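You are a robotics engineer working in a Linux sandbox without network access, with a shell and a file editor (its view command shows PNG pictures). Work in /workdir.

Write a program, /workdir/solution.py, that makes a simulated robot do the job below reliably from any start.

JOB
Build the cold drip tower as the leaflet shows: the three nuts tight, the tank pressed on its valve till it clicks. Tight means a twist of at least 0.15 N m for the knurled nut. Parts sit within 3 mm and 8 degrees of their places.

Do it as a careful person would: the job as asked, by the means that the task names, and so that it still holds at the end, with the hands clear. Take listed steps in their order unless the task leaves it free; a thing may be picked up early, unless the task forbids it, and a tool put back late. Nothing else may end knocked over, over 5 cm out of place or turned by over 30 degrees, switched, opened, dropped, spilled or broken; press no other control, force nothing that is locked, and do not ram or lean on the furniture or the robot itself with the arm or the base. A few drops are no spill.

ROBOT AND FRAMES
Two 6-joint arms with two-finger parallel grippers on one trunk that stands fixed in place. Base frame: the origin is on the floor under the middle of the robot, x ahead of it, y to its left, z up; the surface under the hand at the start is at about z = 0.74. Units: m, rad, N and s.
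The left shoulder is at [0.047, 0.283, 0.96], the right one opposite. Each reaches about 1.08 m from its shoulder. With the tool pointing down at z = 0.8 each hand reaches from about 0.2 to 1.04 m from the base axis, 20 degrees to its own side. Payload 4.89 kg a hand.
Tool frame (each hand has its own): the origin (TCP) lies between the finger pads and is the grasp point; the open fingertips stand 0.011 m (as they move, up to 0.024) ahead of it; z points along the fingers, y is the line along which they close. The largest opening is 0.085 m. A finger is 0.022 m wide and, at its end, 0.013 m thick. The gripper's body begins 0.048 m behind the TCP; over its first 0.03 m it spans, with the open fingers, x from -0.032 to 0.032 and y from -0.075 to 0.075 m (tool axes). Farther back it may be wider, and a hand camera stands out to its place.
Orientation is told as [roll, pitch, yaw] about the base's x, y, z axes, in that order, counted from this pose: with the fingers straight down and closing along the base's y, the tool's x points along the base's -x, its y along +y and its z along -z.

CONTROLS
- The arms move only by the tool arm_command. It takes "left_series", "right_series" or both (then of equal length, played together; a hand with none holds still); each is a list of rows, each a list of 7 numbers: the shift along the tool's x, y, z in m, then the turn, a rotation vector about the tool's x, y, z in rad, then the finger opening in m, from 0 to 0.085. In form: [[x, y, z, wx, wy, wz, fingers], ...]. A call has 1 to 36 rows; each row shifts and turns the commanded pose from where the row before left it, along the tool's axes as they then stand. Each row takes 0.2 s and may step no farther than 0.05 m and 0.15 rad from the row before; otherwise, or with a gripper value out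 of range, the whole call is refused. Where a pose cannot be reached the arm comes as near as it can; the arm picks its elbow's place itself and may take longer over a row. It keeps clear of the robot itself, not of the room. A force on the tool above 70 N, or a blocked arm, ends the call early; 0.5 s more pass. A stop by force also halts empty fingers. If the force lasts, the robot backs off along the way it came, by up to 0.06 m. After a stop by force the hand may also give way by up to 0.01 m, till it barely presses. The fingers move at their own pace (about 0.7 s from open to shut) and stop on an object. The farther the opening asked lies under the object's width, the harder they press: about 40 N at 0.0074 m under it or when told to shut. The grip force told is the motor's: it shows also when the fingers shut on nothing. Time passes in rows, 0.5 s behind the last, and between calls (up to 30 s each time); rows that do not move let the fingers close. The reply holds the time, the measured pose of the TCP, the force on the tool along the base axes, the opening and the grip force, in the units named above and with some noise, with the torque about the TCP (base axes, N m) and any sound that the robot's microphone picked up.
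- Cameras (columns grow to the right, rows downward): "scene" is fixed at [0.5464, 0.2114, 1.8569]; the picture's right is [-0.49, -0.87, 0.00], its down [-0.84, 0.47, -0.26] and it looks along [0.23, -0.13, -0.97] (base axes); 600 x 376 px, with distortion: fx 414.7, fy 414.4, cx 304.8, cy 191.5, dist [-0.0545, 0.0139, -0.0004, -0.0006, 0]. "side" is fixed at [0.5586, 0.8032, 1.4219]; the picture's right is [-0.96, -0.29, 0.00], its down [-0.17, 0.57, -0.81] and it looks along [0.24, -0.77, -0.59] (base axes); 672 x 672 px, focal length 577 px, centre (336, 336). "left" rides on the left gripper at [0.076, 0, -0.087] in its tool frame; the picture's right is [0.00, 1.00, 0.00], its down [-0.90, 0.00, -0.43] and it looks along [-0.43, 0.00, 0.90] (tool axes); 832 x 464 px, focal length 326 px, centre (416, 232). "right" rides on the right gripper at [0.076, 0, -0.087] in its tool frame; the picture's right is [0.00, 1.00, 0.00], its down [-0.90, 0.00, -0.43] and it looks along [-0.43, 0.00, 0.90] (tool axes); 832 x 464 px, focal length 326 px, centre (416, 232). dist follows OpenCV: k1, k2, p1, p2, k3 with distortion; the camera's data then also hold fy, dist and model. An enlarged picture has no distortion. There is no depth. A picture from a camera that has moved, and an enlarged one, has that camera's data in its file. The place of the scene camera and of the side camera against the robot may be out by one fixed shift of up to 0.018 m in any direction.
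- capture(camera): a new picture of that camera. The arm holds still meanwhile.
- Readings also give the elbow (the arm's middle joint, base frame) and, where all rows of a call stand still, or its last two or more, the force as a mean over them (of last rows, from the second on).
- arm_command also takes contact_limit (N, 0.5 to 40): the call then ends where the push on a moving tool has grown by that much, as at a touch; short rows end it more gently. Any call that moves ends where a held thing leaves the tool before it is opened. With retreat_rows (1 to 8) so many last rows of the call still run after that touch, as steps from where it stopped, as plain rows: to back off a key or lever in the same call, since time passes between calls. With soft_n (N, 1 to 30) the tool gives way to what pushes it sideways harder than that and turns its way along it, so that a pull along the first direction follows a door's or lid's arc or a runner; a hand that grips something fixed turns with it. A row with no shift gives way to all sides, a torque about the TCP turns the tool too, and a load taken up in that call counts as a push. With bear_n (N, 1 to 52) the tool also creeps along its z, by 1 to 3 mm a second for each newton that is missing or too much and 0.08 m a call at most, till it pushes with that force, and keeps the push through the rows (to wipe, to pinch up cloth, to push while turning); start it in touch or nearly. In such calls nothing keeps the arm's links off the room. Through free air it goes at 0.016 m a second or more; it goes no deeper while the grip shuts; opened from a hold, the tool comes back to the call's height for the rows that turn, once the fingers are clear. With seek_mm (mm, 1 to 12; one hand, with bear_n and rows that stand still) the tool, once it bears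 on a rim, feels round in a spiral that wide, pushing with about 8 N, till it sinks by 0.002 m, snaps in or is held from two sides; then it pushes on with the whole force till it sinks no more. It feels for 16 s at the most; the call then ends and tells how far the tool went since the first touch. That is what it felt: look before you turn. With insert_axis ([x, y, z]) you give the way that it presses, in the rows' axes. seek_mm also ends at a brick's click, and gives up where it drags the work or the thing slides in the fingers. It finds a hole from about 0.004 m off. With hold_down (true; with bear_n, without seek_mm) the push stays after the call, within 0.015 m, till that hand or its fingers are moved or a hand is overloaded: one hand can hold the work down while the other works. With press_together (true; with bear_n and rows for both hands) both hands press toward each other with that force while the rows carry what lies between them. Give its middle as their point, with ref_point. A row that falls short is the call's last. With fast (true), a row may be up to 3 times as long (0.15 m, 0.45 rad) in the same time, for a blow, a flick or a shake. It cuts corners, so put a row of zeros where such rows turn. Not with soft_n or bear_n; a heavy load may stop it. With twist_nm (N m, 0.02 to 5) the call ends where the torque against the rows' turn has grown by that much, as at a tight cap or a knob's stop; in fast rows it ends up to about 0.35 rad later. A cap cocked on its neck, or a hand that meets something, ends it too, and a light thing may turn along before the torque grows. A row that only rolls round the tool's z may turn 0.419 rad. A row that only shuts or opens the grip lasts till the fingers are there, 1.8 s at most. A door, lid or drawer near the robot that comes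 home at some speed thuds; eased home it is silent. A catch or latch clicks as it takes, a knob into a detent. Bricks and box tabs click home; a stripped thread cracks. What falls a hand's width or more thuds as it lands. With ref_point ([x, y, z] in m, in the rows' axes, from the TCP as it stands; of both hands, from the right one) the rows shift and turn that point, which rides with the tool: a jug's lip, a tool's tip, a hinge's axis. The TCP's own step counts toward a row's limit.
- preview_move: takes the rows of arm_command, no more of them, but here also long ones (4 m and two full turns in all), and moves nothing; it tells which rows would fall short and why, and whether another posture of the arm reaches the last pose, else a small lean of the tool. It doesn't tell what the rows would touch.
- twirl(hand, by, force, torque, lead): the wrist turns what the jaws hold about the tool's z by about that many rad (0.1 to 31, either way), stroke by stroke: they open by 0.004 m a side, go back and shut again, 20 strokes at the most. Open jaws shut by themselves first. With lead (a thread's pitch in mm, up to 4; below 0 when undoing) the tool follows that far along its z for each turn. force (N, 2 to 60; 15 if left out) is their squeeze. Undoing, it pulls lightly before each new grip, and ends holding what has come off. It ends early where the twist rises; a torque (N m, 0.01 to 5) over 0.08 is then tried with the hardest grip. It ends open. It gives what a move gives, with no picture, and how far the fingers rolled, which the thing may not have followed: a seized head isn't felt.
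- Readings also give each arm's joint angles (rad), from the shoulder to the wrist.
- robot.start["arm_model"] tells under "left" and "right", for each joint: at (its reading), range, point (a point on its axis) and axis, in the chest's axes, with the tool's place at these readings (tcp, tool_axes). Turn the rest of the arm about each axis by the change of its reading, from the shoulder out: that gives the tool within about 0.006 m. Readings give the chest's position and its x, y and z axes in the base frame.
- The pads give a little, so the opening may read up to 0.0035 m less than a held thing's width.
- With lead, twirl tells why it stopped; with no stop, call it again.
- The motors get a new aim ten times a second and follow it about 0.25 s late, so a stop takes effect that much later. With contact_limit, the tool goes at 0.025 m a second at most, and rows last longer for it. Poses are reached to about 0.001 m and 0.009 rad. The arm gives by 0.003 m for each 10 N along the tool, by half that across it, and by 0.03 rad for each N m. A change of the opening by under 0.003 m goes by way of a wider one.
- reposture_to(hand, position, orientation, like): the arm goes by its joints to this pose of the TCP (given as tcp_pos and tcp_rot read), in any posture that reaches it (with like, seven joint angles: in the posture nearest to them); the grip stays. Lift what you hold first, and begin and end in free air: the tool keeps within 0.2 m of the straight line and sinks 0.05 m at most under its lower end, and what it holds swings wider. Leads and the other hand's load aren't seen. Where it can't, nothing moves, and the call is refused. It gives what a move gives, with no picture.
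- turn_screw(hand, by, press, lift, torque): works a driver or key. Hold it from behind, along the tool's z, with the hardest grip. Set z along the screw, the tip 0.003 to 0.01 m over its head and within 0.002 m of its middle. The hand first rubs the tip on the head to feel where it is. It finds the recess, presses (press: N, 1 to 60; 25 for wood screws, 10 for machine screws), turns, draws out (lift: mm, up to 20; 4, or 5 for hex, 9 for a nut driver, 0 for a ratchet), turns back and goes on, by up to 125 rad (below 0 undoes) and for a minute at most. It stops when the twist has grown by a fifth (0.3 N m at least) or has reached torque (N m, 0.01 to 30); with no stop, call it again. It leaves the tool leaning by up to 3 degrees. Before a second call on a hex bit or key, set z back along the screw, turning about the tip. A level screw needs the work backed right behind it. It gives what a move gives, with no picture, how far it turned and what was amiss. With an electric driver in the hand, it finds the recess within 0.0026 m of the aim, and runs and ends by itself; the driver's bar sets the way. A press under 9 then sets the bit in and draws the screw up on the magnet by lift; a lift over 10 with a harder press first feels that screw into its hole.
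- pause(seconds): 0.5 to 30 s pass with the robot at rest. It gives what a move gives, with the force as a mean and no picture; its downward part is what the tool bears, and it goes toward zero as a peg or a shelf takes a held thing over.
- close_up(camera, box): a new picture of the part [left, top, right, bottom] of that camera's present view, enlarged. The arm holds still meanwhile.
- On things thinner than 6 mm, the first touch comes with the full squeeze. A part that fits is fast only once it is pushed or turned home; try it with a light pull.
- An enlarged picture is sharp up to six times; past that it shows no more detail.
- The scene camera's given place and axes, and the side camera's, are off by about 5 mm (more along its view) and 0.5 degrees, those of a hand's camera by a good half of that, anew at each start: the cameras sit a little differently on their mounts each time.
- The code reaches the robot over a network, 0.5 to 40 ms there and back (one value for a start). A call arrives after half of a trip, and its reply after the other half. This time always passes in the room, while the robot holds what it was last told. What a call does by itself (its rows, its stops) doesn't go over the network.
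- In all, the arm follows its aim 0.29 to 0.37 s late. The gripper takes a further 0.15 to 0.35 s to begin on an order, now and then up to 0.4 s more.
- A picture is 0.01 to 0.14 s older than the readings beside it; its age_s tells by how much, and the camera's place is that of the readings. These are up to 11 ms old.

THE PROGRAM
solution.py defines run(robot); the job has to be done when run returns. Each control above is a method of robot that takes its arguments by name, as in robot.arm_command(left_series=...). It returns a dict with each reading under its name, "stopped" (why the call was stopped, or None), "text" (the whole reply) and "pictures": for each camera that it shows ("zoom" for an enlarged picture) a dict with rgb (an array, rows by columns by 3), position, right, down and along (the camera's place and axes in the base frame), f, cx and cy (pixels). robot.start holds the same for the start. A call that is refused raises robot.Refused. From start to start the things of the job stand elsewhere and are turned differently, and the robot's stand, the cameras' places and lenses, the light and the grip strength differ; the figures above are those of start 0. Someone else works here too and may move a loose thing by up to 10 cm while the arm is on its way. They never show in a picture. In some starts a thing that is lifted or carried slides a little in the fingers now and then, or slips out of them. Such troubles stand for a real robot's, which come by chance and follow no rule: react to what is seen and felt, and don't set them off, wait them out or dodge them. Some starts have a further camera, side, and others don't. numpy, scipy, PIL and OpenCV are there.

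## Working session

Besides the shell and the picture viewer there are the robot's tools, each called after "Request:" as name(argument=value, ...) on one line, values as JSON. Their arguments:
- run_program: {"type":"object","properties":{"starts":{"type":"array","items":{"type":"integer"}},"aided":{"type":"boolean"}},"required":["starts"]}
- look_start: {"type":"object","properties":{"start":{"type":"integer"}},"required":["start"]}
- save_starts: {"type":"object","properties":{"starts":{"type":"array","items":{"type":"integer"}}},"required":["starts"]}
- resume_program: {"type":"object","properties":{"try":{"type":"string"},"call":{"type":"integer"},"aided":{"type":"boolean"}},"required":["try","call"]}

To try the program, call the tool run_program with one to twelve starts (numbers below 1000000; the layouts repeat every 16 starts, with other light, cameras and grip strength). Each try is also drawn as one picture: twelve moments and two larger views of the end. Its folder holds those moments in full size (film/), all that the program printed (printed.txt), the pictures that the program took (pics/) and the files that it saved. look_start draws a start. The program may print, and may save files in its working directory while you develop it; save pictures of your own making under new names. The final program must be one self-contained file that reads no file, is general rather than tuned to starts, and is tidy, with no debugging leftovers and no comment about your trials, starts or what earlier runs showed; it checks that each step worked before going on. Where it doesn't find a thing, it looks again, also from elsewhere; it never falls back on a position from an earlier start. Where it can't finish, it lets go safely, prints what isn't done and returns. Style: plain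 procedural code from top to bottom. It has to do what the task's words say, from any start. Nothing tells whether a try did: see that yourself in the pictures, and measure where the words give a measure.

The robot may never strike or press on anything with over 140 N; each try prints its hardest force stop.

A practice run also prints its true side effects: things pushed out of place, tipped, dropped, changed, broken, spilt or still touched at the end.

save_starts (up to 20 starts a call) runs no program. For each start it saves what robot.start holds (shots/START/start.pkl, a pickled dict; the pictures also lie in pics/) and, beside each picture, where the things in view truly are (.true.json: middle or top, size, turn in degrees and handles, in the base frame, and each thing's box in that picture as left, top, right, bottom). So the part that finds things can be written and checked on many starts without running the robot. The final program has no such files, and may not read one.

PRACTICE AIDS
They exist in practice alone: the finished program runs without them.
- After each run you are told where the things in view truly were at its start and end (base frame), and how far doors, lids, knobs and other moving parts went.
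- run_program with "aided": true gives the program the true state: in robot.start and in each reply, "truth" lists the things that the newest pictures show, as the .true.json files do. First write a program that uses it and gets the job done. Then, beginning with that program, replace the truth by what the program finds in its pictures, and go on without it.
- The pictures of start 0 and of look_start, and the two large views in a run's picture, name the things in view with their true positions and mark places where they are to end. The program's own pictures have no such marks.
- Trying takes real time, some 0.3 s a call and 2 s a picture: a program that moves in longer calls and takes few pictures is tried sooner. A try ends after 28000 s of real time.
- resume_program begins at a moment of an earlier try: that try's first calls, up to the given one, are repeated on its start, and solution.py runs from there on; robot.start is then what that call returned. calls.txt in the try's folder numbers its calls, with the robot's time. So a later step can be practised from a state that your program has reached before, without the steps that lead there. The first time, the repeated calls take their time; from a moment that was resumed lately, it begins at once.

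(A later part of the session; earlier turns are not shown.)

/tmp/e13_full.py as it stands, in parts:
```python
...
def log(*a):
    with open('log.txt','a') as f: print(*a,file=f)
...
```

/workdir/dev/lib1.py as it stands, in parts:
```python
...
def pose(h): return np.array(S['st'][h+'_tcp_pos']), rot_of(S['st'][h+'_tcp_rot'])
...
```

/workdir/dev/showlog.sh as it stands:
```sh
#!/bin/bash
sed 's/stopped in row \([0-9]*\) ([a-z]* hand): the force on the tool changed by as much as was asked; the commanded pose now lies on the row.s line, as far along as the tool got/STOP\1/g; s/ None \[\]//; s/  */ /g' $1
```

Request:
run_program(starts=[0,16,32,48,64,80,96,112], aided=true)

```text
start 0: the program crashed; ended at 21 s after 13 calls; force stops 0; side effects: none; picture: runs/019_start0/film.png
truly, at the start (base frame, m): tower base middle [0.834, 0.031, 0.757], turned -79.0 degrees; dark leg middle [0.91, -0.179, 0.807], turned -88.0 degrees; pale leg middle [0.848, -0.181, 0.798], turned -88.0 degrees; dark leg middle [0.914, -0.258, 0.807], turned -88.0 degrees; pale leg middle [0.852, -0.261, 0.798], turned -88.0 degrees; dark leg middle [0.917, -0.338, 0.807], turned -88.0 degrees; pale leg middle [0.855, -0.341, 0.798], turned -88.0 degrees; dark deck middle [0.875, 0.33, 0.766], turned -90.0 degrees; pale deck middle [0.725, 0.33, 0.766], turned -90.0 degrees; coffee carafe middle [0.726, -0.363, 0.783], turned -49.0 degrees; filter cup middle [1.045, -0.066, 0.773], turned -162.0 degrees; filter sieve middle [0.695, -0.001, 0.767], turned -128.0 degrees; shower plate middle [0.64, 0.092, 0.751], turned 161.0 degrees; drip valve middle [0.93, -0.461, 0.761], turned -33.0 degrees; tank lid middle [0.675, -0.27, 0.756], turned 45.0 degrees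; knurled nut middle [0.827, 0.209, 0.753], turned 39.0 degrees
truly, at the end (base frame, m): tower base middle [0.802, 0.061, 0.757], turned -86.0 degrees; dark leg middle [0.91, -0.179, 0.807], turned -88.0 degrees; pale leg middle [0.848, -0.181, 0.798], turned -88.0 degrees; dark leg middle [0.914, -0.258, 0.807], turned -88.0 degrees; pale leg middle [0.852, -0.261, 0.798], turned -88.0 degrees; dark leg middle [0.917, -0.338, 0.807], turned -88.0 degrees; pale leg middle [0.855, -0.341, 0.798], turned -88.0 degrees; dark deck middle [0.875, 0.33, 0.766], turned -90.0 degrees; pale deck middle [0.725, 0.33, 0.766], turned -90.0 degrees; coffee carafe middle [0.726, -0.363, 0.783], turned -49.0 degrees; filter cup middle [1.045, -0.066, 0.773], turned -162.0 degrees; filter sieve middle [0.695, -0.001, 0.767], turned -128.0 degrees; shower plate middle [0.64, 0.092, 0.751], turned 161.0 degrees; drip valve middle [0.93, -0.461, 0.761], turned -33.0 degrees; tank lid middle [0.675, -0.27, 0.756], turned 45.0 degrees; knurled nut middle [0.827, 0.209, 0.753], turned 39.0 degrees
Traceback (most recent call last):
  File "solution.py", line 843, in run
    base.pose=fitin(job,base,SimpleNamespace(pose=upright(0.772,0.075,0.74,-np.pi/2),depth=0.0,turns=1,tilt=1,skip=[]),lim=12)
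              ~~~~~^^^^^^^^^^^^^^^^^^^^^^^^^^^^^^^^^^^^^^^^^^^^^^^^^^^^^^^^^^^^^^^^^^^^^^^^^^^^^^^^^^^^^^^^^^^^^^^^^^^^^^^^^^^
  File "solution.py", line 804, in fitin
    h=pick(job,thing,place); pose,g=carry(job,h,thing,place,off); lower(job,h,thing,place,pose,lim); return release(job,h,thing,pose)
                                    ~~~~~^^^^^^^^^^^^^^^^^^^^^^^
  File "solution.py", line 790, in carry
    go(job,h,shifted(g,UP*(place.depth+0.012)),'over')
    ~~^^^^^^^^^^^^^^^^^^^^^^^^^^^^^^^^^^^^^^^^^^^^^^^^
  File "solution.py", line 764, in go
    if not ok: raise RuntimeError('no path')
               ^^^^^^^^^^^^^^^^^^^^^^^^^^^^^
RuntimeError: no path

start 16: the program crashed; ended at 251 s after 136 calls; force stops 0; side effects: none; picture: runs/019_start16/film.png
truly, at the start (base frame, m): tower base middle [0.834, 0.031, 0.757], turned -79.0 degrees; dark leg middle [0.91, -0.179, 0.807], turned -88.0 degrees; pale leg middle [0.848, -0.181, 0.798], turned -88.0 degrees; dark leg middle [0.914, -0.258, 0.807], turned -88.0 degrees; pale leg middle [0.852, -0.261, 0.798], turned -88.0 degrees; dark leg middle [0.917, -0.338, 0.807], turned -88.0 degrees; pale leg middle [0.855, -0.341, 0.798], turned -88.0 degrees; dark deck middle [0.875, 0.33, 0.766], turned -90.0 degrees; pale deck middle [0.725, 0.33, 0.766], turned -90.0 degrees; coffee carafe middle [0.726, -0.363, 0.783], turned -49.0 degrees; filter cup middle [1.045, -0.066, 0.773], turned -162.0 degrees; filter sieve middle [0.695, -0.001, 0.767], turned -128.0 degrees; shower plate middle [0.64, 0.092, 0.751], turned 161.0 degrees; drip valve middle [0.93, -0.461, 0.761], turned -33.0 degrees; tank lid middle [0.675, -0.27, 0.756], turned 45.0 degrees; knurled nut middle [0.827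, 0.209, 0.753], turned 39.0 degrees
truly, at the end (base frame, m): tower base middle [0.786, 0.072, 0.757], turned -88.0 degrees; dark leg middle [0.91, -0.179, 0.807], turned -88.0 degrees; pale leg middle [0.826, 0.073, 0.813], turned 0.0 degrees; dark leg middle [0.914, -0.258, 0.807], turned -88.0 degrees; pale leg middle [0.749, 0.123, 0.814], turned -89.0 degrees; dark leg middle [0.917, -0.338, 0.807], turned -88.0 degrees; pale leg middle [0.752, 0.019, 0.814], turned -89.0 degrees; dark deck middle [0.875, 0.33, 0.766], turned -90.0 degrees; pale deck middle [0.791, 0.075, 0.872], turned -90.0 degrees; coffee carafe middle [0.726, -0.363, 0.783], turned -49.0 degrees; filter cup middle [1.045, -0.066, 0.773], turned -162.0 degrees; filter sieve middle [0.695, -0.001, 0.767], turned -128.0 degrees; shower plate middle [0.64, 0.092, 0.751], turned 161.0 degrees; drip valve middle [0.93, -0.461, 0.761], turned -33.0 degrees; tank lid middle [0.675, -0.27, 0.756], turned 45.0 degrees; knurled nut middle [0.827, 0.209, 0.753], turned 39.0 degrees
Traceback (most recent call last):
  File "solution.py", line 848, in run
    pl=spot(base,*at,115,12,tilt=0); h,pose=full(job,nut,pl,lim=3,off=np.array(f)*0.7,seek=0,keep=True); nut.hand=None; o=OTHER[h]
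                                            ~~~~^^^^^^^^^^^^^^^^^^^^^^^^^^^^^^^^^^^^^^^^^^^^^^^^^^^^^^^
  File "solution.py", line 816, in full
    h=pick(job,thing,place); o=OTHER[h]
  File "solution.py", line 768, in pick
    if c is None: raise RuntimeError('no grasp '+thing.name)
                  ^^^^^^^^^^^^^^^^^^^^^^^^^^^^^^^^^^^^^^^^^^
RuntimeError: no grasp nut

start 32: the program crashed; ended at 218 s after 138 calls; force stops 0; side effects: none; picture: runs/019_start32/film.png
truly, at the start (base frame, m): tower base middle [0.834, 0.031, 0.757], turned -79.0 degrees; dark leg middle [0.91, -0.179, 0.807], turned -88.0 degrees; pale leg middle [0.848, -0.181, 0.798], turned -88.0 degrees; dark leg middle [0.914, -0.258, 0.807], turned -88.0 degrees; pale leg middle [0.852, -0.261, 0.798], turned -88.0 degrees; dark leg middle [0.917, -0.338, 0.807], turned -88.0 degrees; pale leg middle [0.855, -0.341, 0.798], turned -88.0 degrees; dark deck middle [0.875, 0.33, 0.766], turned -90.0 degrees; pale deck middle [0.725, 0.33, 0.766], turned -90.0 degrees; coffee carafe middle [0.726, -0.363, 0.783], turned -49.0 degrees; filter cup middle [1.045, -0.066, 0.773], turned -162.0 degrees; filter sieve middle [0.695, -0.001, 0.767], turned -128.0 degrees; shower plate middle [0.64, 0.092, 0.751], turned 161.0 degrees; drip valve middle [0.93, -0.461, 0.761], turned -33.0 degrees; tank lid middle [0.675, -0.27, 0.756], turned 45.0 degrees; knurled nut middle [0.827, 0.209, 0.753], turned 39.0 degrees
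truly, at the end (base frame, m): tower base middle [0.787, 0.076, 0.757], turned -90.0 degrees; dark leg middle [0.91, -0.179, 0.807], turned -88.0 degrees; pale leg middle [0.827, 0.076, 0.814], turned -1.0 degrees; dark leg middle [0.914, -0.258, 0.807], turned -88.0 degrees; pale leg middle [0.752, 0.128, 0.814], turned -91.0 degrees; dark leg middle [0.917, -0.338, 0.807], turned -88.0 degrees; pale leg middle [0.751, 0.024, 0.814], turned -90.0 degrees; dark deck middle [0.875, 0.33, 0.766], turned -90.0 degrees; pale deck middle [0.789, 0.08, 0.872], turned -89.0 degrees; coffee carafe middle [0.726, -0.363, 0.783], turned -49.0 degrees; filter cup middle [1.045, -0.066, 0.773], turned -162.0 degrees; filter sieve middle [0.695, -0.001, 0.767], turned -128.0 degrees; shower plate middle [0.64, 0.092, 0.751], turned 161.0 degrees; drip valve middle [0.93, -0.461, 0.761], turned -33.0 degrees; tank lid middle [0.675, -0.27, 0.756], turned 45.0 degrees; knurled nut middle [0.827, 0.209, 0.753], turned 39.0 degrees
Traceback (most recent call last):
  File "solution.py", line 848, in run
    pl=spot(base,*at,115,12,tilt=0); h,pose=full(job,nut,pl,lim=3,off=np.array(f)*0.7,seek=0,keep=True); nut.hand=None; o=OTHER[h]
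                                            ~~~~^^^^^^^^^^^^^^^^^^^^^^^^^^^^^^^^^^^^^^^^^^^^^^^^^^^^^^^
  File "solution.py", line 816, in full
    h=pick(job,thing,place); o=OTHER[h]
  File "solution.py", line 768, in pick
    if c is None: raise RuntimeError('no grasp '+thing.name)
                  ^^^^^^^^^^^^^^^^^^^^^^^^^^^^^^^^^^^^^^^^^^
RuntimeError: no grasp nut

start 48: the program ran to its end; ended at 506 s after 274 calls; force stops 0; side effects: drip nut1 on the floor; drip tank broken; picture: runs/019_start48/film.png
truly, at the start (base frame, m): tower base middle [0.834, 0.031, 0.757], turned -79.0 degrees; dark leg middle [0.91, -0.179, 0.807], turned -88.0 degrees; pale leg middle [0.848, -0.181, 0.798], turned -88.0 degrees; dark leg middle [0.914, -0.258, 0.807], turned -88.0 degrees; pale leg middle [0.852, -0.261, 0.798], turned -88.0 degrees; dark leg middle [0.917, -0.338, 0.807], turned -88.0 degrees; pale leg middle [0.855, -0.341, 0.798], turned -88.0 degrees; dark deck middle [0.875, 0.33, 0.766], turned -90.0 degrees; pale deck middle [0.725, 0.33, 0.766], turned -90.0 degrees; coffee carafe middle [0.726, -0.363, 0.783], turned -49.0 degrees; filter cup middle [1.045, -0.066, 0.773], turned -162.0 degrees; filter sieve middle [0.695, -0.001, 0.767], turned -128.0 degrees; shower plate middle [0.64, 0.092, 0.751], turned 161.0 degrees; drip valve middle [0.93, -0.461, 0.761], turned -33.0 degrees; tank lid middle [0.675, -0.27, 0.756], turned 45.0 degrees; knurled nut middle [0.827, 0.209, 0.753], turned 39.0 degrees
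truly, at the end (base frame, m): tower base middle [0.787, 0.075, 0.757], turned -90.0 degrees; dark leg middle [0.91, -0.179, 0.807], turned -88.0 degrees; pale leg middle [0.831, 0.076, 0.814], turned 0.0 degrees; dark leg middle [0.914, -0.258, 0.807], turned -88.0 degrees; pale leg middle [0.748, 0.13, 0.814], turned -90.0 degrees; dark leg middle [0.917, -0.338, 0.807], turned -88.0 degrees; pale leg middle [0.749, 0.026, 0.814], turned -90.0 degrees; dark deck middle [0.875, 0.33, 0.766], turned -90.0 degrees; pale deck middle [0.781, 0.081, 0.86], turned -89.0 degrees; coffee carafe middle [0.726, -0.363, 0.783], turned -49.0 degrees; filter cup middle [1.045, -0.066, 0.773], turned -162.0 degrees; filter sieve middle [0.695, -0.002, 0.767], turned -128.0 degrees; shower plate middle [0.64, 0.093, 0.751], turned 159.0 degrees; drip valve middle [0.763, 0.08, 0.862], turned 16.0 degrees; tank lid middle [0.774, 0.062, 0.887], turned 79.0 degrees; knurled nut middle [0.741, 0.119, 0.868], turned 7.0 degrees
cpu 13.76820108

start 64: the program crashed; ended at 399 s after 248 calls; force stops 0; side effects: drip shower is still touched; drip basket does not stay where it was left; drip sieve does not stay where it was left; picture: runs/019_start64/film.png
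truly, at the start (base frame, m): tower base middle [0.834, 0.031, 0.757], turned -79.0 degrees; dark leg middle [0.91, -0.179, 0.807], turned -88.0 degrees; pale leg middle [0.848, -0.181, 0.798], turned -88.0 degrees; dark leg middle [0.914, -0.258, 0.807], turned -88.0 degrees; pale leg middle [0.852, -0.261, 0.798], turned -88.0 degrees; dark leg middle [0.917, -0.338, 0.807], turned -88.0 degrees; pale leg middle [0.855, -0.341, 0.798], turned -88.0 degrees; dark deck middle [0.875, 0.33, 0.766], turned -90.0 degrees; pale deck middle [0.725, 0.33, 0.766], turned -90.0 degrees; coffee carafe middle [0.726, -0.363, 0.783], turned -49.0 degrees; filter cup middle [1.045, -0.066, 0.773], turned -162.0 degrees; filter sieve middle [0.695, -0.001, 0.767], turned -128.0 degrees; shower plate middle [0.64, 0.092, 0.751], turned 161.0 degrees; drip valve middle [0.93, -0.461, 0.761], turned -33.0 degrees; tank lid middle [0.675, -0.27, 0.756], turned 45.0 degrees; knurled nut middle [0.827, 0.209, 0.753], turned 39.0 degrees
truly, at the end (base frame, m): tower base middle [0.787, 0.075, 0.757], turned -90.0 degrees; dark leg middle [0.832, 0.079, 0.822], turned -90.0 degrees; pale leg middle [0.848, -0.181, 0.798], turned -88.0 degrees; dark leg middle [0.754, 0.129, 0.822], turned -91.0 degrees; pale leg middle [0.852, -0.261, 0.798], turned -88.0 degrees; dark leg middle [0.754, 0.025, 0.822], turned -91.0 degrees; pale leg middle [0.855, -0.341, 0.798], turned -88.0 degrees; dark deck middle [0.791, 0.078, 0.878], turned -90.0 degrees; pale deck middle [0.725, 0.33, 0.766], turned -90.0 degrees; coffee carafe middle [0.772, 0.075, 0.798], turned -15.0 degrees; filter cup middle [0.773, 0.078, 0.889], turned -131.0 degrees; filter sieve middle [0.78, 0.079, 0.913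], turned -180.0 degrees; shower plate middle [0.771, 0.074, 0.947], turned 166.0 degrees; drip valve middle [0.93, -0.461, 0.761], turned -33.0 degrees; tank lid middle [0.675, -0.27, 0.756], turned 45.0 degrees; knurled nut middle [0.827, 0.209, 0.753], turned 39.0 degrees
Traceback (most recent call last):
  File "solution.py", line 872, in run
    full(job,named(job,'plate')[0],spot(base,0,0,167,5),lim=4,off=offs[0])
    ~~~~^^^^^^^^^^^^^^^^^^^^^^^^^^^^^^^^^^^^^^^^^^^^^^^^^^^^^^^^^^^^^^^^^^
  File "solution.py", line 822, in full
    go(job,h,shifted(g,UP*(place.depth+0.01)),'over')
    ~~^^^^^^^^^^^^^^^^^^^^^^^^^^^^^^^^^^^^^^^^^^^^^^^
  File "solution.py", line 764, in go
    if not ok: raise RuntimeError('no path')
               ^^^^^^^^^^^^^^^^^^^^^^^^^^^^^
RuntimeError: no path

start 80: the program crashed; ended at 328 s after 186 calls; force stops 0; side effects: drip basket is still touched; drip lower does not stay where it was left; picture: runs/019_start80/film.png
truly, at the start (base frame, m): tower base middle [0.834, 0.031, 0.757], turned -79.0 degrees; dark leg middle [0.91, -0.179, 0.807], turned -88.0 degrees; pale leg middle [0.848, -0.181, 0.798], turned -88.0 degrees; dark leg middle [0.914, -0.258, 0.807], turned -88.0 degrees; pale leg middle [0.852, -0.261, 0.798], turned -88.0 degrees; dark leg middle [0.917, -0.338, 0.807], turned -88.0 degrees; pale leg middle [0.855, -0.341, 0.798], turned -88.0 degrees; dark deck middle [0.875, 0.33, 0.766], turned -90.0 degrees; pale deck middle [0.725, 0.33, 0.766], turned -90.0 degrees; coffee carafe middle [0.726, -0.363, 0.783], turned -49.0 degrees; filter cup middle [1.045, -0.066, 0.773], turned -162.0 degrees; filter sieve middle [0.695, -0.001, 0.767], turned -128.0 degrees; shower plate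 middle [0.64, 0.092, 0.751], turned 161.0 degrees; drip valve middle [0.93, -0.461, 0.761], turned -33.0 degrees; tank lid middle [0.675, -0.27, 0.756], turned 45.0 degrees; knurled nut middle [0.827, 0.209, 0.753], turned 39.0 degrees
truly, at the end (base frame, m): tower base middle [0.786, 0.072, 0.757], turned -90.0 degrees; dark leg middle [0.831, 0.077, 0.823], turned -90.0 degrees; pale leg middle [0.848, -0.181, 0.798], turned -88.0 degrees; dark leg middle [0.755, 0.127, 0.823], turned -90.0 degrees; pale leg middle [0.852, -0.261, 0.798], turned -88.0 degrees; dark leg middle [0.754, 0.024, 0.822], turned -90.0 degrees; pale leg middle [0.855, -0.341, 0.798], turned -88.0 degrees; dark deck middle [0.797, 0.081, 0.881], turned -90.0 degrees; pale deck middle [0.725, 0.33, 0.766], turned -90.0 degrees; coffee carafe middle [0.77, 0.072, 0.798], turned -11.0 degrees; filter cup middle [0.766, 0.076, 0.927], turned -133.0 degrees; filter sieve middle [0.695, -0.001, 0.767], turned -128.0 degrees; shower plate middle [0.64, 0.092, 0.751], turned 161.0 degrees; drip valve middle [0.93, -0.461, 0.761], turned -33.0 degrees; tank lid middle [0.675, -0.27, 0.756], turned 45.0 degrees; knurled nut middle [0.827, 0.209, 0.753], turned 39.0 degrees
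Traceback (most recent call last):
  File "solution.py", line 868, in run
    full(job,cup,spot(base,0,0,106,24),off=offs[1])
    ~~~~^^^^^^^^^^^^^^^^^^^^^^^^^^^^^^^^^^^^^^^^^^^
  File "solution.py", line 822, in full
    go(job,h,shifted(g,UP*(place.depth+0.01)),'over')
    ~~^^^^^^^^^^^^^^^^^^^^^^^^^^^^^^^^^^^^^^^^^^^^^^^
  File "solution.py", line 764, in go
    if not ok: raise RuntimeError('no path')
               ^^^^^^^^^^^^^^^^^^^^^^^^^^^^^
RuntimeError: no path

start 96: the program crashed; ended at 302 s after 182 calls; force stops 0; side effects: drip basket is still touched; picture: runs/019_start96/film.png
truly, at the start (base frame, m): tower base middle [0.834, 0.031, 0.757], turned -79.0 degrees; dark leg middle [0.91, -0.179, 0.807], turned -88.0 degrees; pale leg middle [0.848, -0.181, 0.798], turned -88.0 degrees; dark leg middle [0.914, -0.258, 0.807], turned -88.0 degrees; pale leg middle [0.852, -0.261, 0.798], turned -88.0 degrees; dark leg middle [0.917, -0.338, 0.807], turned -88.0 degrees; pale leg middle [0.855, -0.341, 0.798], turned -88.0 degrees; dark deck middle [0.875, 0.33, 0.766], turned -90.0 degrees; pale deck middle [0.725, 0.33, 0.766], turned -90.0 degrees; coffee carafe middle [0.726, -0.363, 0.783], turned -49.0 degrees; filter cup middle [1.045, -0.066, 0.773], turned -162.0 degrees; filter sieve middle [0.695, -0.001, 0.767], turned -128.0 degrees; shower plate middle [0.64, 0.092, 0.751], turned 161.0 degrees; drip valve middle [0.93, -0.461, 0.761], turned -33.0 degrees; tank lid middle [0.675, -0.27, 0.756], turned 45.0 degrees; knurled nut middle [0.827, 0.209, 0.753], turned 39.0 degrees
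truly, at the end (base frame, m): tower base middle [0.788, 0.076, 0.757], turned -90.0 degrees; dark leg middle [0.829, 0.077, 0.822], turned -91.0 degrees; pale leg middle [0.848, -0.181, 0.798], turned -88.0 degrees; dark leg middle [0.753, 0.13, 0.822], turned -91.0 degrees; pale leg middle [0.852, -0.261, 0.798], turned -88.0 degrees; dark leg middle [0.753, 0.026, 0.822], turned -90.0 degrees; pale leg middle [0.855, -0.341, 0.798], turned -88.0 degrees; dark deck middle [0.793, 0.079, 0.889], turned -90.0 degrees; pale deck middle [0.725, 0.33, 0.766], turned -90.0 degrees; coffee carafe middle [0.774, 0.076, 0.798], turned -29.0 degrees; filter cup middle [0.774, 0.076, 0.926], turned -135.0 degrees; filter sieve middle [0.695, -0.001, 0.767], turned -128.0 degrees; shower plate middle [0.64, 0.092, 0.751], turned 161.0 degrees; drip valve middle [0.93, -0.461, 0.761], turned -33.0 degrees; tank lid middle [0.675, -0.27, 0.756], turned 45.0 degrees; knurled nut middle [0.827, 0.209, 0.753], turned 39.0 degrees
Traceback (most recent call last):
  File "solution.py", line 868, in run
    full(job,cup,spot(base,0,0,106,24),off=offs[1])
    ~~~~^^^^^^^^^^^^^^^^^^^^^^^^^^^^^^^^^^^^^^^^^^^
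  File "solution.py", line 822, in full
    go(job,h,shifted(g,UP*(place.depth+0.01)),'over')
    ~~^^^^^^^^^^^^^^^^^^^^^^^^^^^^^^^^^^^^^^^^^^^^^^^
  File "solution.py", line 764, in go
    if not ok: raise RuntimeError('no path')
               ^^^^^^^^^^^^^^^^^^^^^^^^^^^^^
RuntimeError: no path

start 112: the program crashed; ended at 398 s after 234 calls; force stops 0; side effects: drip sieve on the floor; picture: runs/019_start112/film.png
truly, at the start (base frame, m): tower base middle [0.834, 0.031, 0.757], turned -79.0 degrees; dark leg middle [0.91, -0.179, 0.807], turned -88.0 degrees; pale leg middle [0.848, -0.181, 0.798], turned -88.0 degrees; dark leg middle [0.914, -0.258, 0.807], turned -88.0 degrees; pale leg middle [0.852, -0.261, 0.798], turned -88.0 degrees; dark leg middle [0.917, -0.338, 0.807], turned -88.0 degrees; pale leg middle [0.855, -0.341, 0.798], turned -88.0 degrees; dark deck middle [0.875, 0.33, 0.766], turned -90.0 degrees; pale deck middle [0.725, 0.33, 0.766], turned -90.0 degrees; coffee carafe middle [0.726, -0.363, 0.783], turned -49.0 degrees; filter cup middle [1.045, -0.066, 0.773], turned -162.0 degrees; filter sieve middle [0.695, -0.001, 0.767], turned -128.0 degrees; shower plate middle [0.64, 0.092, 0.751], turned 161.0 degrees; drip valve middle [0.93, -0.461, 0.761], turned -33.0 degrees; tank lid middle [0.675, -0.27, 0.756], turned 45.0 degrees; knurled nut middle [0.827, 0.209, 0.753], turned 39.0 degrees
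truly, at the end (base frame, m): tower base middle [0.786, 0.075, 0.757], turned -90.0 degrees; dark leg middle [0.827, 0.075, 0.822], turned -90.0 degrees; pale leg middle [0.848, -0.181, 0.798], turned -88.0 degrees; dark leg middle [0.75, 0.127, 0.822], turned -90.0 degrees; pale leg middle [0.852, -0.261, 0.798], turned -88.0 degrees; dark leg middle [0.751, 0.023, 0.822], turned -90.0 degrees; pale leg middle [0.855, -0.341, 0.798], turned -88.0 degrees; dark deck middle [0.788, 0.075, 0.865], turned -90.0 degrees; pale deck middle [0.725, 0.33, 0.766], turned -90.0 degrees; coffee carafe middle [0.771, 0.074, 0.798], turned -12.0 degrees; filter cup middle [0.783, 0.071, 0.89], turned -123.0 degrees; filter sieve middle [0.637, 0.09, 0.012], turned -97.0 degrees; shower plate middle [0.691, 0.098, 0.753], turned -11.0 degrees; drip valve middle [0.93, -0.461, 0.761], turned -33.0 degrees; tank lid middle [0.675, -0.27, 0.756], turned 45.0 degrees; knurled nut middle [0.827, 0.209, 0.753], turned 39.0 degrees
Traceback (most recent call last):
  File "solution.py", line 872, in run
    full(job,named(job,'plate')[0],spot(base,0,0,167,5),lim=4,off=offs[0])
    ~~~~^^^^^^^^^^^^^^^^^^^^^^^^^^^^^^^^^^^^^^^^^^^^^^^^^^^^^^^^^^^^^^^^^^
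  File "solution.py", line 816, in full
    h=pick(job,thing,place); o=OTHER[h]
  File "solution.py", line 773, in pick
    g=chain(thing.pose,o.pose); go(job,h,shifted(g,UP*hover_height(thing)),'hover')
                                ~~^^^^^^^^^^^^^^^^^^^^^^^^^^^^^^^^^^^^^^^^^^^^^^^^^
  File "solution.py", line 764, in go
    if not ok: raise RuntimeError('no path')
               ^^^^^^^^^^^^^^^^^^^^^^^^^^^^^
RuntimeError: no path
```

```bash
cd /workdir; dev/showlog.sh runs/019_start0/log.txt | cut -c1-330; echo; dev/showlog.sh runs/019_start48/log.txt | grep -v "^park\|^hover\|^over\|^watch\|  at" | sed 's/ t [0-9.]* / /; s/T \[[^]]*\]//' | cut -c1-260
```

```text
===== base left tilt 0 w 0.07050000000000001
park True r t 2.5 [0.5211, -0.3596, 1.0512] err [1.1 0.4 1.2] F [0.3, -0.5, 0.1] T [0.0, 0.02, 0.0] gap 0.0855 0.1 []
hover True l t 6.6 [0.8192, 0.0292, 0.8223] err [-0.1 1.1 0.5] F [-0.8, 0.2, 0.7] T [0.0, -0.01, -0.03] gap 0.0802 0.0 []
 truth tower base [0.834, 0.031, 0.757] -79.0 0 [0.74, 0.774]
 at [-0.1 0.7 -0.1]
grip l t 16.6 [0.819, 0.0277, 0.778] err [-0.6 -1.1 1.6] F [-1.9, -2.1, 2.5] T [-0.02, 0.02, 0.22] gap 0.0674 33.0 []
over False l t 20.7 [0.7713, 0.075, 0.7899] err [0. 0. 0.] F [0.2, -0.2, 0.1] T [0.02, 0.0, 0.01] gap 0.0594 0.1 ['stopped in row 8 (left hand): the held thing left the tool; the commanded pose is now the measured one']

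===== base left tilt 0 w 0.07050000000000001
 truth tower base [0.834, 0.031, 0.757] -79.0 0 [0.74, 0.774]
 at [-0.1 0.2 -0.5]
grip l [0.8187, 0.0277, 0.7771] err [-0.6 -0.4 0.3] F [-1.7, -2.1, 1.9]  gap 0.0677 32.7 []
lower l [0.7724, 0.0747, 0.7769] err [ 0.6 -0.5 3.8] F [-0.4, -1.4, -0.9]  gap 0.0677 33.4 []
 >>> off by [ 0.7 -0.5 -0.2]
 truth tower base [0.787, 0.075, 0.757] -90.0 0 [0.74, 0.774]
===== pale leg right tilt 15 w 0.02
 truth pale leg [0.848, -0.181, 0.798] -88.0 0 [0.745, 0.852]
 at [0.6 1. 0.4]
grip r [0.8457, -0.1784, 0.8294] err [0.7 0.4 0.9] F [0.2, -0.9, 0.9]  gap 0.0197 34.6 []
 truth pale leg [0.831, 0.076, 0.838] 0.0 0 [0.785, 0.892]
 start off [ 3.2 -0.6 16.6]
lower r [0.8296, 0.0716, 0.8584] err [0. 0. 0.] F [0.5, 0.4, 0.8]  gap 0.0197 34.4 ["STOP6"]
 >>> off by [ 3.2 -0.4 14. ]
seek r [0.8266, 0.0717, 0.8442] err [0. 0. 0.] F [-0.9, 0.5, 0.9]  gap 0.0197 34.4 ['the right tool went since the first touch: [-0.0028, 0.0001, -0.014]', 'stopped in row 3 (right hand): it sank and bears again, or is held from two sides; the commanded pose i
 >>> off by [-0.3 0. -0.2]
 truth pale leg [0.828, 0.075, 0.813] 1.0 0 [0.76, 0.867]
===== pale leg right tilt 15 w 0.02
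 truth pale leg [0.852, -0.261, 0.798] -88.0 0 [0.745, 0.852]
 at [0.4 0.6 0.4]
grip r [0.8484, -0.2596, 0.8293] err [0.1 0.7 0.1] F [0.2, -0.2, 0.7]  gap 0.0194 38.4 []
 truth pale leg [0.751, 0.131, 0.838] -90.0 0 [0.784, 0.891]
 start off [-0.8 2.7 16.8]
lower r [0.748, 0.131, 0.8581] err [0. 0. 0.] F [0.6, 0.0, 2.3]  gap 0.0194 37.5 ["STOP6"]
 >>> off by [ 0. 3.3 13.8]
seek r [0.7486, 0.1284, 0.8441] err [0. 0. 0.] F [0.0, 0.7, 0.0]  gap 0.0194 37.8 ['the right tool went since the first touch: [0.0006, -0.0025, -0.0139]', 'stopped in row 3 (right hand): it sank and bears again, or is held from two sides; the commanded pose i
 >>> off by [ 0.1 0.5 -0.2]
 truth pale leg [0.752, 0.127, 0.813] -90.0 0 [0.76, 0.867]
===== pale leg right tilt 0 w 0.02
 truth pale leg [0.855, -0.341, 0.798] -88.0 0 [0.745, 0.852]
 at [ 0.1 -0.1 0.2]
grip r [0.8551, -0.3411, 0.8272] err [ 0. 0.4 -0.9] F [0.2, 0.1, -0.2]  gap 0.0199 37.8 []
 truth pale leg [0.75, 0.022, 0.837] -90.0 0 [0.783, 0.89]
 start off [-1.9 -1.9 17.4]
lower r [0.7505, 0.0217, 0.8545] err [0. 0. 0.] F [0.6, 1.6, 0.9]  gap 0.0199 37.6 ["STOP7"]
 >>> off by [-1.2 -0.7 12.3]
seek r [0.7513, 0.0232, 0.8425] err [0. 0. 0.] F [-0.1, 0.2, 0.4]  gap 0.0199 37.8 ['the right tool went since the first touch: [0.0009, 0.0018, -0.0122]', 'stopped in row 3 (right hand): it sank and bears again, or is held from two sides; the commanded pose i
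 >>> off by [-1. -0.5 0.3]
 truth pale leg [0.752, 0.023, 0.813] -89.0 0 [0.76, 0.867]
===== pale deck left tilt 45 w 0.062200000000000005
 truth pale deck [0.725, 0.33, 0.766] -90.0 0 [0.761, 0.771]
 at [-0.8 0. 0.6]
grip l [0.7008, 0.2917, 0.7886] err [-3.2 0.5 0.4] F [0.3, 0.6, 3.2]  gap 0.0605 33.0 []
 truth pale deck [0.787, 0.08, 0.88] -87.0 1 [0.874, 0.885]
 start off [ 0.3 2.9 24.7]
lower l [0.7666, 0.0393, 0.8947] err [0. 0. 0.] F [0.3, -0.2, 0.3]  gap 0.0605 33.1 ["STOP4"]
 >>> off by [ 0.3 3. 22.2]
seek l [0.7676, 0.0393, 0.8945] err [0. 0. 0.] F [-0.7, -0.3, 2.8]  gap 0.0605 33.1 ['the left tool went since the first touch: [0.001, 0.0, 0.0]']
 >>> off by [ 2.1 2.7 21.8]
 truth pale deck [0.787, 0.078, 0.863] -89.0 13 [0.842, 0.885]
===== nut left tilt 0 w 0.024
 truth knurled nut [0.827, 0.209, 0.753] 39.0 0 [0.745, 0.761]
 at [0. 0.2 0.2]
grip l [0.827, 0.2092, 0.7751] err [-2.8 1.2 -0.8] F [-0.1, 0.5, 0.6]  gap 0.0227 36.5 []
 truth knurled nut [0.753, 0.126, 0.884] 151.0 0 [0.876, 0.892]
 start off [ 2.6 0.1 15.2]
lower l [0.7546, 0.127, 0.8974] err [0. 0. 0.] F [0.3, 0.1, 0.2]  gap 0.0227 37.0 ["STOP4"]
 >>> off by [ 2.5 -0.1 12.3]
twirl l [0.7541, 0.1264, 0.898] err [0. 0. 0.] F [-0.1, -0.6, -1.2]  gap 0.0165 39.8 ['fingers rolled: 2.618', 'strokes: 2', 'stopped: the grip shut on nothing']
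the grip shut on nothing [0.22, 0.709, 0.0, 1.236, 1.943, 1.567, 0.522]
 truth knurled nut [0.75, 0.124, 0.87] 0.0 77 [0.852, 0.888]
 truth tower base [0.787, 0.075, 0.757] -90.0 0 [0.74, 0.774]
 truth knurled nut [0.75, 0.122, 0.87] 13.0 85 [0.853, 0.887]
===== nut left tilt 0 w 0.024
 at [ 0.5 -0.1 0.5]
grip l [0.6181, 0.1945, 0.7704] err [0.5 0.1 1.1] F [-0.4, 0.3, 0.2]  gap 0.0229 36.4 []
 truth knurled nut [0.75, 0.122, 0.87] 13.0 85 [0.853, 0.887]
 start off [ 0.3 1.3 14.9]
lower l [0.7526, 0.0248, 0.8976] err [0. 0. 0.] F [-0.8, -0.2, 1.5]  gap 0.0229 36.0 ["STOP4"]
 >>> off by [ 0.1 2.1 12.2]
twirl l [0.7508, 0.0213, 0.9007] err [0. 0. 0.] F [-0.1, -1.0, 1.6]  gap 0.0116 40.5 ['fingers rolled: 2.793', 'strokes: 2', 'stopped: the grip shut on nothing']
the grip shut on nothing [0.353, 0.82, 0.0, 1.026, 1.84, 1.566, 0.436]
 truth knurled nut [0.749, 0.122, 0.87] 14.0 85 [0.852, 0.887]
 truth tower base [0.787, 0.075, 0.757] -90.0 0 [0.74, 0.774]
 truth knurled nut [0.749, 0.119, 0.869] 14.0 85 [0.852, 0.887]
===== valve right tilt 15 w 0.032
 truth drip valve [0.93, -0.461, 0.761] -33.0 0 [0.74, 0.782]
 at [ 0.3 -0.4 -0.1]
grip r [0.9273, -0.4603, 0.7846] err [-2.9 -1.4 -1.8] F [0.3, -1.0, -0.7]  gap 0.0316 38.1 []
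 truth drip valve [0.774, 0.074, 0.886] 15.0 0 [0.865, 0.907]
 start off [ 2.3 -0.4 19.1]
lower r [0.7709, 0.0726, 0.8966] err [0. 0. 0.] F [-1.1, 0.9, -1.1]  gap 0.0316 37.3 ["STOP4"]
 >>> off by [ 1.3 -0.8 15. ]
seek r [0.7692, 0.0674, 0.8888] err [0. 0. 0.] F [-4.6, 1.9, 5.8]  gap 0.0316 37.6 ['the right tool went since the first touch: [-0.0025, -0.0049, -0.005]']
 >>> off by [-0.8 -6.3 7.2]
 truth drip valve [0.763, 0.068, 0.873] 13.0 27 [0.844, 0.902]
===== tank left tilt 0 w 0.058
 at [ 0.2 -0.4 0.1]
grip l [0.6875, -0.1171, 0.8045] err [ 1.1 -0.4 -0.4] F [0.3, -0.1, 1.3]  gap 0.0571 37.3 []
 not seen tank
 start off [-0.1 2.9 14.5]
lower l [0.7723, 0.0776, 0.9468] err [0. 0. 0.] F [0.5, 0.2, 1.4]  gap 0.0571 36.5 ["STOP3"]
 >>> off by [ 0.8 2.5 13.3]
press l [0.772, 0.0776, 0.9467] err [0. 0. 0.] F [0.4, -0.4, 1.4]  gap 0.0571 36.0 ["STOP9"]
 >>> off by [-0.1 2.6 13.2]
press l [0.7716, 0.0772, 0.9456] err [0. 0. 0.] F [0.3, -0.6, 2.0]  gap 0.0571 36.3 ["STOP16"]
 >>> off by [-0.5 2.1 12.1]
press l [0.7716, 0.0773, 0.9399] err [0. 0. 0.] F [0.4, -1.9, 17.2]  gap 0.0567 35.1 []
 >>> off by [-0.3 1.9 6.4]
 not seen tank
===== lid right tilt 15 w 0.014
 truth tank lid [0.675, -0.27, 0.756] 45.0 0 [0.745, 0.768]
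 at [0. 0.4 1.1]
grip r [0.6716, -0.2696, 0.7828] err [ 2.6 -1.1 -2.8] F [-0.2, 0.1, 0.0]  gap 0.0138 39.4 []
 truth tank lid [0.771, 0.073, 0.965] 78.0 15 [0.943, 0.987]
 start off [-1.9 -2.8 8.1]
lower r [0.7675, 0.0717, 0.973] err [ 1.9 -0.1 -3.6] F [-0.6, -0.2, -0.1]  gap 0.0138 39.9 []
 >>> off by [-1.5 -1.6 -4.8]
 truth tank lid [0.774, 0.062, 0.887] 79.0 29 [0.858, 0.916]
```

```bash
cd /workdir; cat > dev/sl.sh <<'E'
#!/bin/bash
/workdir/dev/showlog.sh $1/log.txt | grep -v "^park True\|^hover True\|^over True\|^watch True\|^ at" | sed 's/ t [0-9.]* / /; s/T \[[^]]*\]//; s/err \[0. 0. 0.\]//; s/the [a-z]* tool went since the first touch/went/; s/stopped in row . ([a-z]* hand): //; s/; the commanded pose.*//' | cut -c1-230
E
chmod +x dev/sl.sh; for s in 16 32; do dev/sl.sh runs/019_start$s | grep -v "^grip\|^lower" | tail -n +4; echo; done
```

```text
 truth tower base [0.787, 0.075, 0.757] -90.0 0 [0.74, 0.774]
===== pale leg right tilt 15 w 0.02
 truth pale leg [0.848, -0.181, 0.798] -88.0 0 [0.745, 0.852]
 truth pale leg [0.829, 0.077, 0.827] 3.0 0 [0.773, 0.88]
 start off [ 1.1 -0.4 17.9]
 >>> off by [ 1.1 0.2 11.5]
seek r [0.8254, 0.077, 0.8541]  F [0.8, -3.5, 6.9]  gap 0.0197 30.3 ['went: [-0.0023, 0.0045, -0.0027]']
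 >>> off by [-0.5 3.8 8.7]
 truth pale leg [0.827, 0.075, 0.813] 1.0 0 [0.76, 0.867]
===== pale leg right tilt 15 w 0.02
 truth pale leg [0.852, -0.261, 0.798] -88.0 0 [0.745, 0.852]
 truth pale leg [0.751, 0.127, 0.835] -89.0 1 [0.782, 0.889]
 start off [-0.1 1.2 17.1]
 >>> off by [-0.3 1.1 11.4]
seek r [0.7433, 0.1242, 0.8428]  F [4.3, -1.3, 6.3]  gap 0.0196 31.5 ['went: [-0.0054, -0.0048, -0.0013]']
 >>> off by [-4.6 -3.5 -1. ]
 truth pale leg [0.749, 0.123, 0.813] -89.0 0 [0.76, 0.867]
===== pale leg right tilt 0 w 0.02
 truth pale leg [0.855, -0.341, 0.798] -88.0 0 [0.745, 0.852]
 truth pale leg [0.752, 0.022, 0.836] -89.0 0 [0.782, 0.889]
 start off [-0.3 -0.6 17.2]
 >>> off by [ 0.1 -0.6 13.9]
seek r [0.7542, 0.0199, 0.8433]  F [0.1, 0.5, 1.4]  gap 0.0195 31.5 ['went: [0.0014, -0.0022, -0.0139]', 'it sank and bears again, or is held from two sides
 >>> off by [ 0.6 -3.1 0.1]
 truth pale leg [0.752, 0.019, 0.813] -89.0 0 [0.76, 0.867]
===== pale deck left tilt 45 w 0.062200000000000005
 truth pale deck [0.725, 0.33, 0.766] -90.0 0 [0.761, 0.771]
 truth pale deck [0.788, 0.078, 0.878] -90.0 1 [0.872, 0.884]
 start off [ 0.4 1.9 25.1]
 >>> off by [ 0.7 0.5 22.2]
seek l [0.7697, 0.1145, 0.8946]  F [0.4, 0.2, 3.5]  gap 0.0603 28.7 ['went: [0.001, 0.0001, 0.0001]']
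 >>> off by [ 1.1 0.5 22.4]
 truth pale deck [0.791, 0.075, 0.872] -90.0 0 [0.867, 0.877]

 truth tower base [0.787, 0.076, 0.757] -90.0 0 [0.74, 0.774]
===== pale leg right tilt 15 w 0.02
 truth pale leg [0.848, -0.181, 0.798] -88.0 0 [0.745, 0.852]
 truth pale leg [0.831, 0.077, 0.839] 1.0 0 [0.785, 0.892]
 start off [ 2.1 0.1 16.7]
 >>> off by [ 0.5 1. 11.3]
seek r [0.8271, 0.0725, 0.8445]  F [-0.5, -0.6, 1.3]  gap 0.0194 20.3 ['went: [0.0, -0.0007, -0.0113]', 'it sank and bears again, or is held from two sides
 >>> off by [0.1 0.9 0. ]
 truth pale leg [0.827, 0.076, 0.813] 0.0 0 [0.76, 0.867]
===== pale leg right tilt 15 w 0.02
 truth pale leg [0.852, -0.261, 0.798] -88.0 0 [0.745, 0.852]
 truth pale leg [0.75, 0.129, 0.838] -89.0 0 [0.784, 0.891]
 start off [-0.7 2.5 16.6]
 >>> off by [-0.2 0.9 11.4]
seek r [0.7493, 0.1302, 0.8439]  F [0.4, 0.3, 1.5]  gap 0.0196 20.0 ['went: [-0.0002, -0.0002, -0.0117]', 'it sank and bears again, or is held from two sides
 >>> off by [-0.1 0.2 -0.1]
 truth pale leg [0.751, 0.128, 0.813] -90.0 0 [0.76, 0.867]
===== pale leg right tilt 0 w 0.02
 truth pale leg [0.855, -0.341, 0.798] -88.0 0 [0.745, 0.852]
 truth pale leg [0.751, 0.022, 0.839] -89.0 0 [0.786, 0.893]
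 start off [-1.9 -1.2 17. ]
 >>> off by [-1.1 -0.3 0.1]
 truth pale leg [0.751, 0.024, 0.813] -90.0 0 [0.76, 0.867]
===== pale deck left tilt 45 w 0.062200000000000005
 truth pale deck [0.725, 0.33, 0.766] -90.0 0 [0.761, 0.771]
 truth pale deck [0.79, 0.077, 0.883] -88.0 1 [0.876, 0.889]
 start off [ 0.3 2.2 25.7]
 >>> off by [ 0.6 2.6 22.3]
seek l [0.7684, 0.0414, 0.8943]  F [0.0, -0.4, 3.5]  gap 0.0604 19.3 ['went: [0.0004, 0.0008, -0.0003]']
 >>> off by [ 0.7 3.5 22.4]
 truth pale deck [0.789, 0.08, 0.872] -89.0 0 [0.867, 0.877]
```

```bash
cd /workdir; for s in 64 112; do dev/sl.sh runs/019_start$s | grep -v "^grip\|^lower" | tail -n +5; echo; done;  for s in 80 96; do dev/sl.sh runs/019_start$s | grep -A9 "= dark deck"; done
```

```text
===== cup right tilt 45 w 0.046
 truth filter cup [1.045, -0.066, 0.773] -162.0 0 [0.74, 0.806]
 >>> off by [0. 0. 0.]
 truth filter cup [0.62, -0.06, 0.773] -150.0 0 [0.74, 0.806]
===== carafe right tilt 0 w 0.0575
 truth coffee carafe [0.726, -0.363, 0.783] -49.0 0 [0.745, 0.821]
 truth coffee carafe [0.773, 0.074, 0.813] -15.0 0 [0.775, 0.851]
 start off [ 0.4 -1.1 10.1]
 >>> off by [-0.3 -0.5 0.1]
 truth coffee carafe [0.772, 0.075, 0.798] -15.0 0 [0.76, 0.836]
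===== dark leg right tilt 15 w 0.01
 truth dark leg [0.91, -0.179, 0.807] -88.0 0 [0.745, 0.869]
 truth dark leg [0.828, 0.074, 0.847] -90.0 0 [0.785, 0.909]
 start off [-0.5 -0.1 17. ]
 >>> off by [-0.4 0.2 -0.2]
 truth dark leg [0.828, 0.075, 0.822] -90.0 0 [0.76, 0.884]
===== dark leg right tilt 15 w 0.01
 truth dark leg [0.914, -0.258, 0.807] -88.0 0 [0.745, 0.869]
 truth dark leg [0.751, 0.127, 0.848] -90.0 0 [0.786, 0.91]
 start off [-0. 0.3 17.5]
 >>> off by [0.2 0.3 0.1]
 truth dark leg [0.751, 0.127, 0.822] -90.0 0 [0.76, 0.884]
===== dark leg right tilt 0 w 0.01
 truth dark leg [0.917, -0.338, 0.807] -88.0 0 [0.745, 0.869]
 truth dark leg [0.751, 0.022, 0.848] -90.0 0 [0.786, 0.91]
 start off [-0.2 0.1 16.7]
 >>> off by [-0.2 0.6 -0.2]
 truth dark leg [0.752, 0.023, 0.822] -90.0 0 [0.76, 0.884]
===== dark deck left tilt 0 w 0.048100000000000004
 truth dark deck [0.875, 0.33, 0.766] -90.0 0 [0.761, 0.771]
 truth dark deck [0.787, 0.073, 0.898] -92.0 0 [0.892, 0.903]
 start off [-0.4 0.5 26.6]
 >>> off by [-0.4 -0.4 23.2]
seek l [0.7718, 0.1209, 0.8956]  F [0.1, -0.2, 1.3]  gap 0.0469 17.4 ['went: [0.0008, 0.0012, -0.0084]', 'it sank and bears again, or is held from two sides
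 >>> off by [ 0.6 -0.2 16. ]
 truth dark deck [0.786, 0.075, 0.887] -93.0 8 [0.87, 0.904]
===== cup left tilt 0 w 0.046
 truth filter cup [0.62, -0.06, 0.773] -150.0 0 [0.74, 0.806]
 truth filter cup [0.773, 0.074, 0.915] -136.0 6 [0.879, 0.951]
 start off [ 0.2 -1. 26.8]
 >>> off by [ 0.3 -0.9 15.5]
seek l [0.7717, 0.074, 0.9331]  F [-1.3, -0.2, 6.2]  gap 0.0463 19.7 ['went: [-0.0003, -0.0005, -0.002]']
 >>> off by [ 0.5 -1.4 12.8]
 truth filter cup [0.762, 0.075, 0.892] -134.0 10 [0.852, 0.931]
===== sieve left tilt 0 w 0.012
 truth filter sieve [0.695, -0.001, 0.767] -128.0 0 [0.74, 0.794]
 truth filter sieve [0.769, 0.076, 0.947] -180.0 9 [0.917, 0.976]
 start off [ 0.1 0.2 62.9]
 >>> off by [ 0.6 0.3 32. ]
 truth filter sieve [0.768, 0.076, 0.912] 180.0 11 [0.881, 0.942]
===== plate left tilt 0 w 0.014
 truth shower plate [0.64, 0.092, 0.751] 161.0 0 [0.74, 0.763]
over False l [0.7707, 0.0737, 0.9704]  F [-7.4, 0.3, 26.3]  gap 0.0137 18.4 []

===== cup right tilt 45 w 0.046
 truth filter cup [1.045, -0.066, 0.773] -162.0 0 [0.74, 0.806]
 >>> off by [ 0.3 -0.1 0. ]
 truth filter cup [0.62, -0.06, 0.773] -150.0 0 [0.74, 0.806]
===== carafe right tilt 0 w 0.0575
 truth coffee carafe [0.726, -0.363, 0.783] -49.0 0 [0.745, 0.821]
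 truth coffee carafe [0.773, 0.075, 0.814] -15.0 0 [0.775, 0.852]
 start off [ 2.8 -0.1 9.6]
 >>> off by [ 2.2 -0.3 4. ]
seek r [0.7689, 0.073, 0.8241]  F [-0.2, -0.2, 0.5]  gap 0.056 34.2 ['went: [-0.0032, -0.0021, -0.0028]', 'it sank and bears again, or is held from two sides
 >>> off by [-0.7 -2.1 0.3]
 truth coffee carafe [0.771, 0.074, 0.798] -12.0 0 [0.76, 0.836]
===== dark leg right tilt 15 w 0.01
 truth dark leg [0.91, -0.179, 0.807] -88.0 0 [0.745, 0.869]
 truth dark leg [0.832, 0.076, 0.844] -90.0 0 [0.782, 0.906]
 start off [ 3.3 0.2 18.3]
 >>> off by [ 4.1 -0.1 18.4]
seek r [0.826, 0.0696, 0.8919]  F [0.0, 0.1, 0.5]  gap 0.0101 39.0 ['went: [-0.0005, -0.0042, -0.014]', 'it sank and bears again, or is held from two sides
 >>> off by [ 2.3 -1.2 4.4]
 truth dark leg [0.826, 0.075, 0.822] -90.0 0 [0.76, 0.884]
===== dark leg right tilt 15 w 0.01
 truth dark leg [0.914, -0.258, 0.807] -88.0 0 [0.745, 0.869]
 truth dark leg [0.752, 0.132, 0.845] -90.0 0 [0.783, 0.907]
 start off [-0.2 2.3 16.8]
 >>> off by [-0.4 3.1 15.3]
seek r [0.7481, 0.1261, 0.8878]  F [0.1, -0.9, 0.5]  gap 0.0101 39.2 ['went: [0.001, -0.0041, -0.0142]', 'it sank and bears again, or is held from two sides
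 >>> off by [ 1.2 -1.7 0.9]
 truth dark leg [0.75, 0.126, 0.822] -90.0 0 [0.76, 0.884]
===== dark leg right tilt 0 w 0.01
 truth dark leg [0.917, -0.338, 0.807] -88.0 0 [0.745, 0.869]
 truth dark leg [0.748, 0.022, 0.846] -90.0 0 [0.784, 0.908]
 start off [-1.9 -2.1 16.8]
 >>> off by [-0.8 -1.8 -0.1]
 truth dark leg [0.75, 0.022, 0.822] -90.0 0 [0.76, 0.884]
===== dark deck left tilt 0 w 0.048100000000000004
 truth dark deck [0.875, 0.33, 0.766] -90.0 0 [0.761, 0.771]
 truth dark deck [0.791, 0.078, 0.897] -91.0 1 [0.891, 0.903]
 start off [ 2.5 0.1 27.1]
 >>> off by [ 2.7 -0.1 24.2]
seek l [0.7731, 0.1204, 0.9066]  F [0.7, 0.5, 4.1]  gap 0.0466 31.1 ['went: [-0.0009, -0.0006, 0.0001]']
 >>> off by [ 1.5 -0.5 23.9]
 truth dark deck [0.79, 0.073, 0.887] -91.0 8 [0.87, 0.904]
===== cup left tilt 0 w 0.046
 truth filter cup [0.62, -0.06, 0.773] -150.0 0 [0.74, 0.806]
 truth filter cup [0.763, 0.081, 0.919] -131.0 26 [0.872, 0.965]
 start off [-0.2 3. 26.7]
 >>> off by [-0.1 3.1 20.9]
seek l [0.7755, 0.0799, 0.9361]  F [0.7, -1.1, 4.4]  gap 0.046 37.4 ['went: [0.004, 0.0007, -0.0049]']
 >>> off by [ 3.9 3.7 16.1]
 truth filter cup [0.781, 0.074, 0.892] -118.0 58 [0.842, 0.943]
===== sieve left tilt 0 w 0.012
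 truth filter sieve [0.695, -0.001, 0.767] -128.0 0 [0.74, 0.794]
 truth filter sieve [0.769, 0.075, 0.942] -150.0 1 [0.915, 0.97]
 start off [-1.6 -1.1 64.5]
 >>> off by [-0.7 -0.9 24.2]
 not seen sieve
===== plate left tilt 0 w 0.014
 truth shower plate [0.691, 0.098, 0.753] -11.0 142 [0.725, 0.78]
hover False l [0.6404, 0.0939, 0.8208] err [0.4 1.9 1.7] F [-0.7, 0.4, 0.1]  gap 0.0319 0.1 []

===== dark deck left tilt 0 w 0.048100000000000004
 truth dark deck [0.875, 0.33, 0.766] -90.0 0 [0.761, 0.771]
grip l [0.8567, 0.3742, 0.783] err [-4.9 2.6 -0.7] F [-0.4, -0.8, 0.1]  gap 0.0463 30.1 []
 truth dark deck [0.787, 0.074, 0.897] -90.0 1 [0.891, 0.903]
 start off [ 0.3 -0.3 27.3]
lower l [0.7724, 0.1193, 0.9058]  F [-0.5, 0.2, -0.4]  gap 0.0463 30.0 ["STOP5"]
 >>> off by [ 1. -0.6 23.9]
seek l [0.7722, 0.1194, 0.9056]  F [-0.4, 0.0, 5.9]  gap 0.0463 29.7 ['went: [-0.0006, -0.0007, -0.0002]']
 >>> off by [ 0.3 -0.4 23.5]
 truth dark deck [0.792, 0.073, 0.884] -90.0 9 [0.869, 0.898]
===== dark deck left tilt 0 w 0.048100000000000004
 truth dark deck [0.875, 0.33, 0.766] -90.0 0 [0.761, 0.771]
grip l [0.8582, 0.3748, 0.7841] err [ 1.1 -0.1 2.1] F [-0.7, 0.7, 0.7]  gap 0.0462 28.8 []
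 truth dark deck [0.795, 0.075, 0.9] -90.0 0 [0.894, 0.905]
 start off [ 1.4 0.3 27.2]
lower l [0.776, 0.1211, 0.907]  F [-0.5, -0.8, 0.3]  gap 0.0462 28.9 ["STOP5"]
 >>> off by [ 1.8 0.1 24.1]
seek l [0.7758, 0.1202, 0.9071]  F [1.4, 1.1, 5.9]  gap 0.0462 29.1 ['went: [-0.0003, -0.0009, 0.0]']
 >>> off by [ 1. -0.7 24.1]
 truth dark deck [0.793, 0.075, 0.889] -90.0 0 [0.884, 0.894]
```

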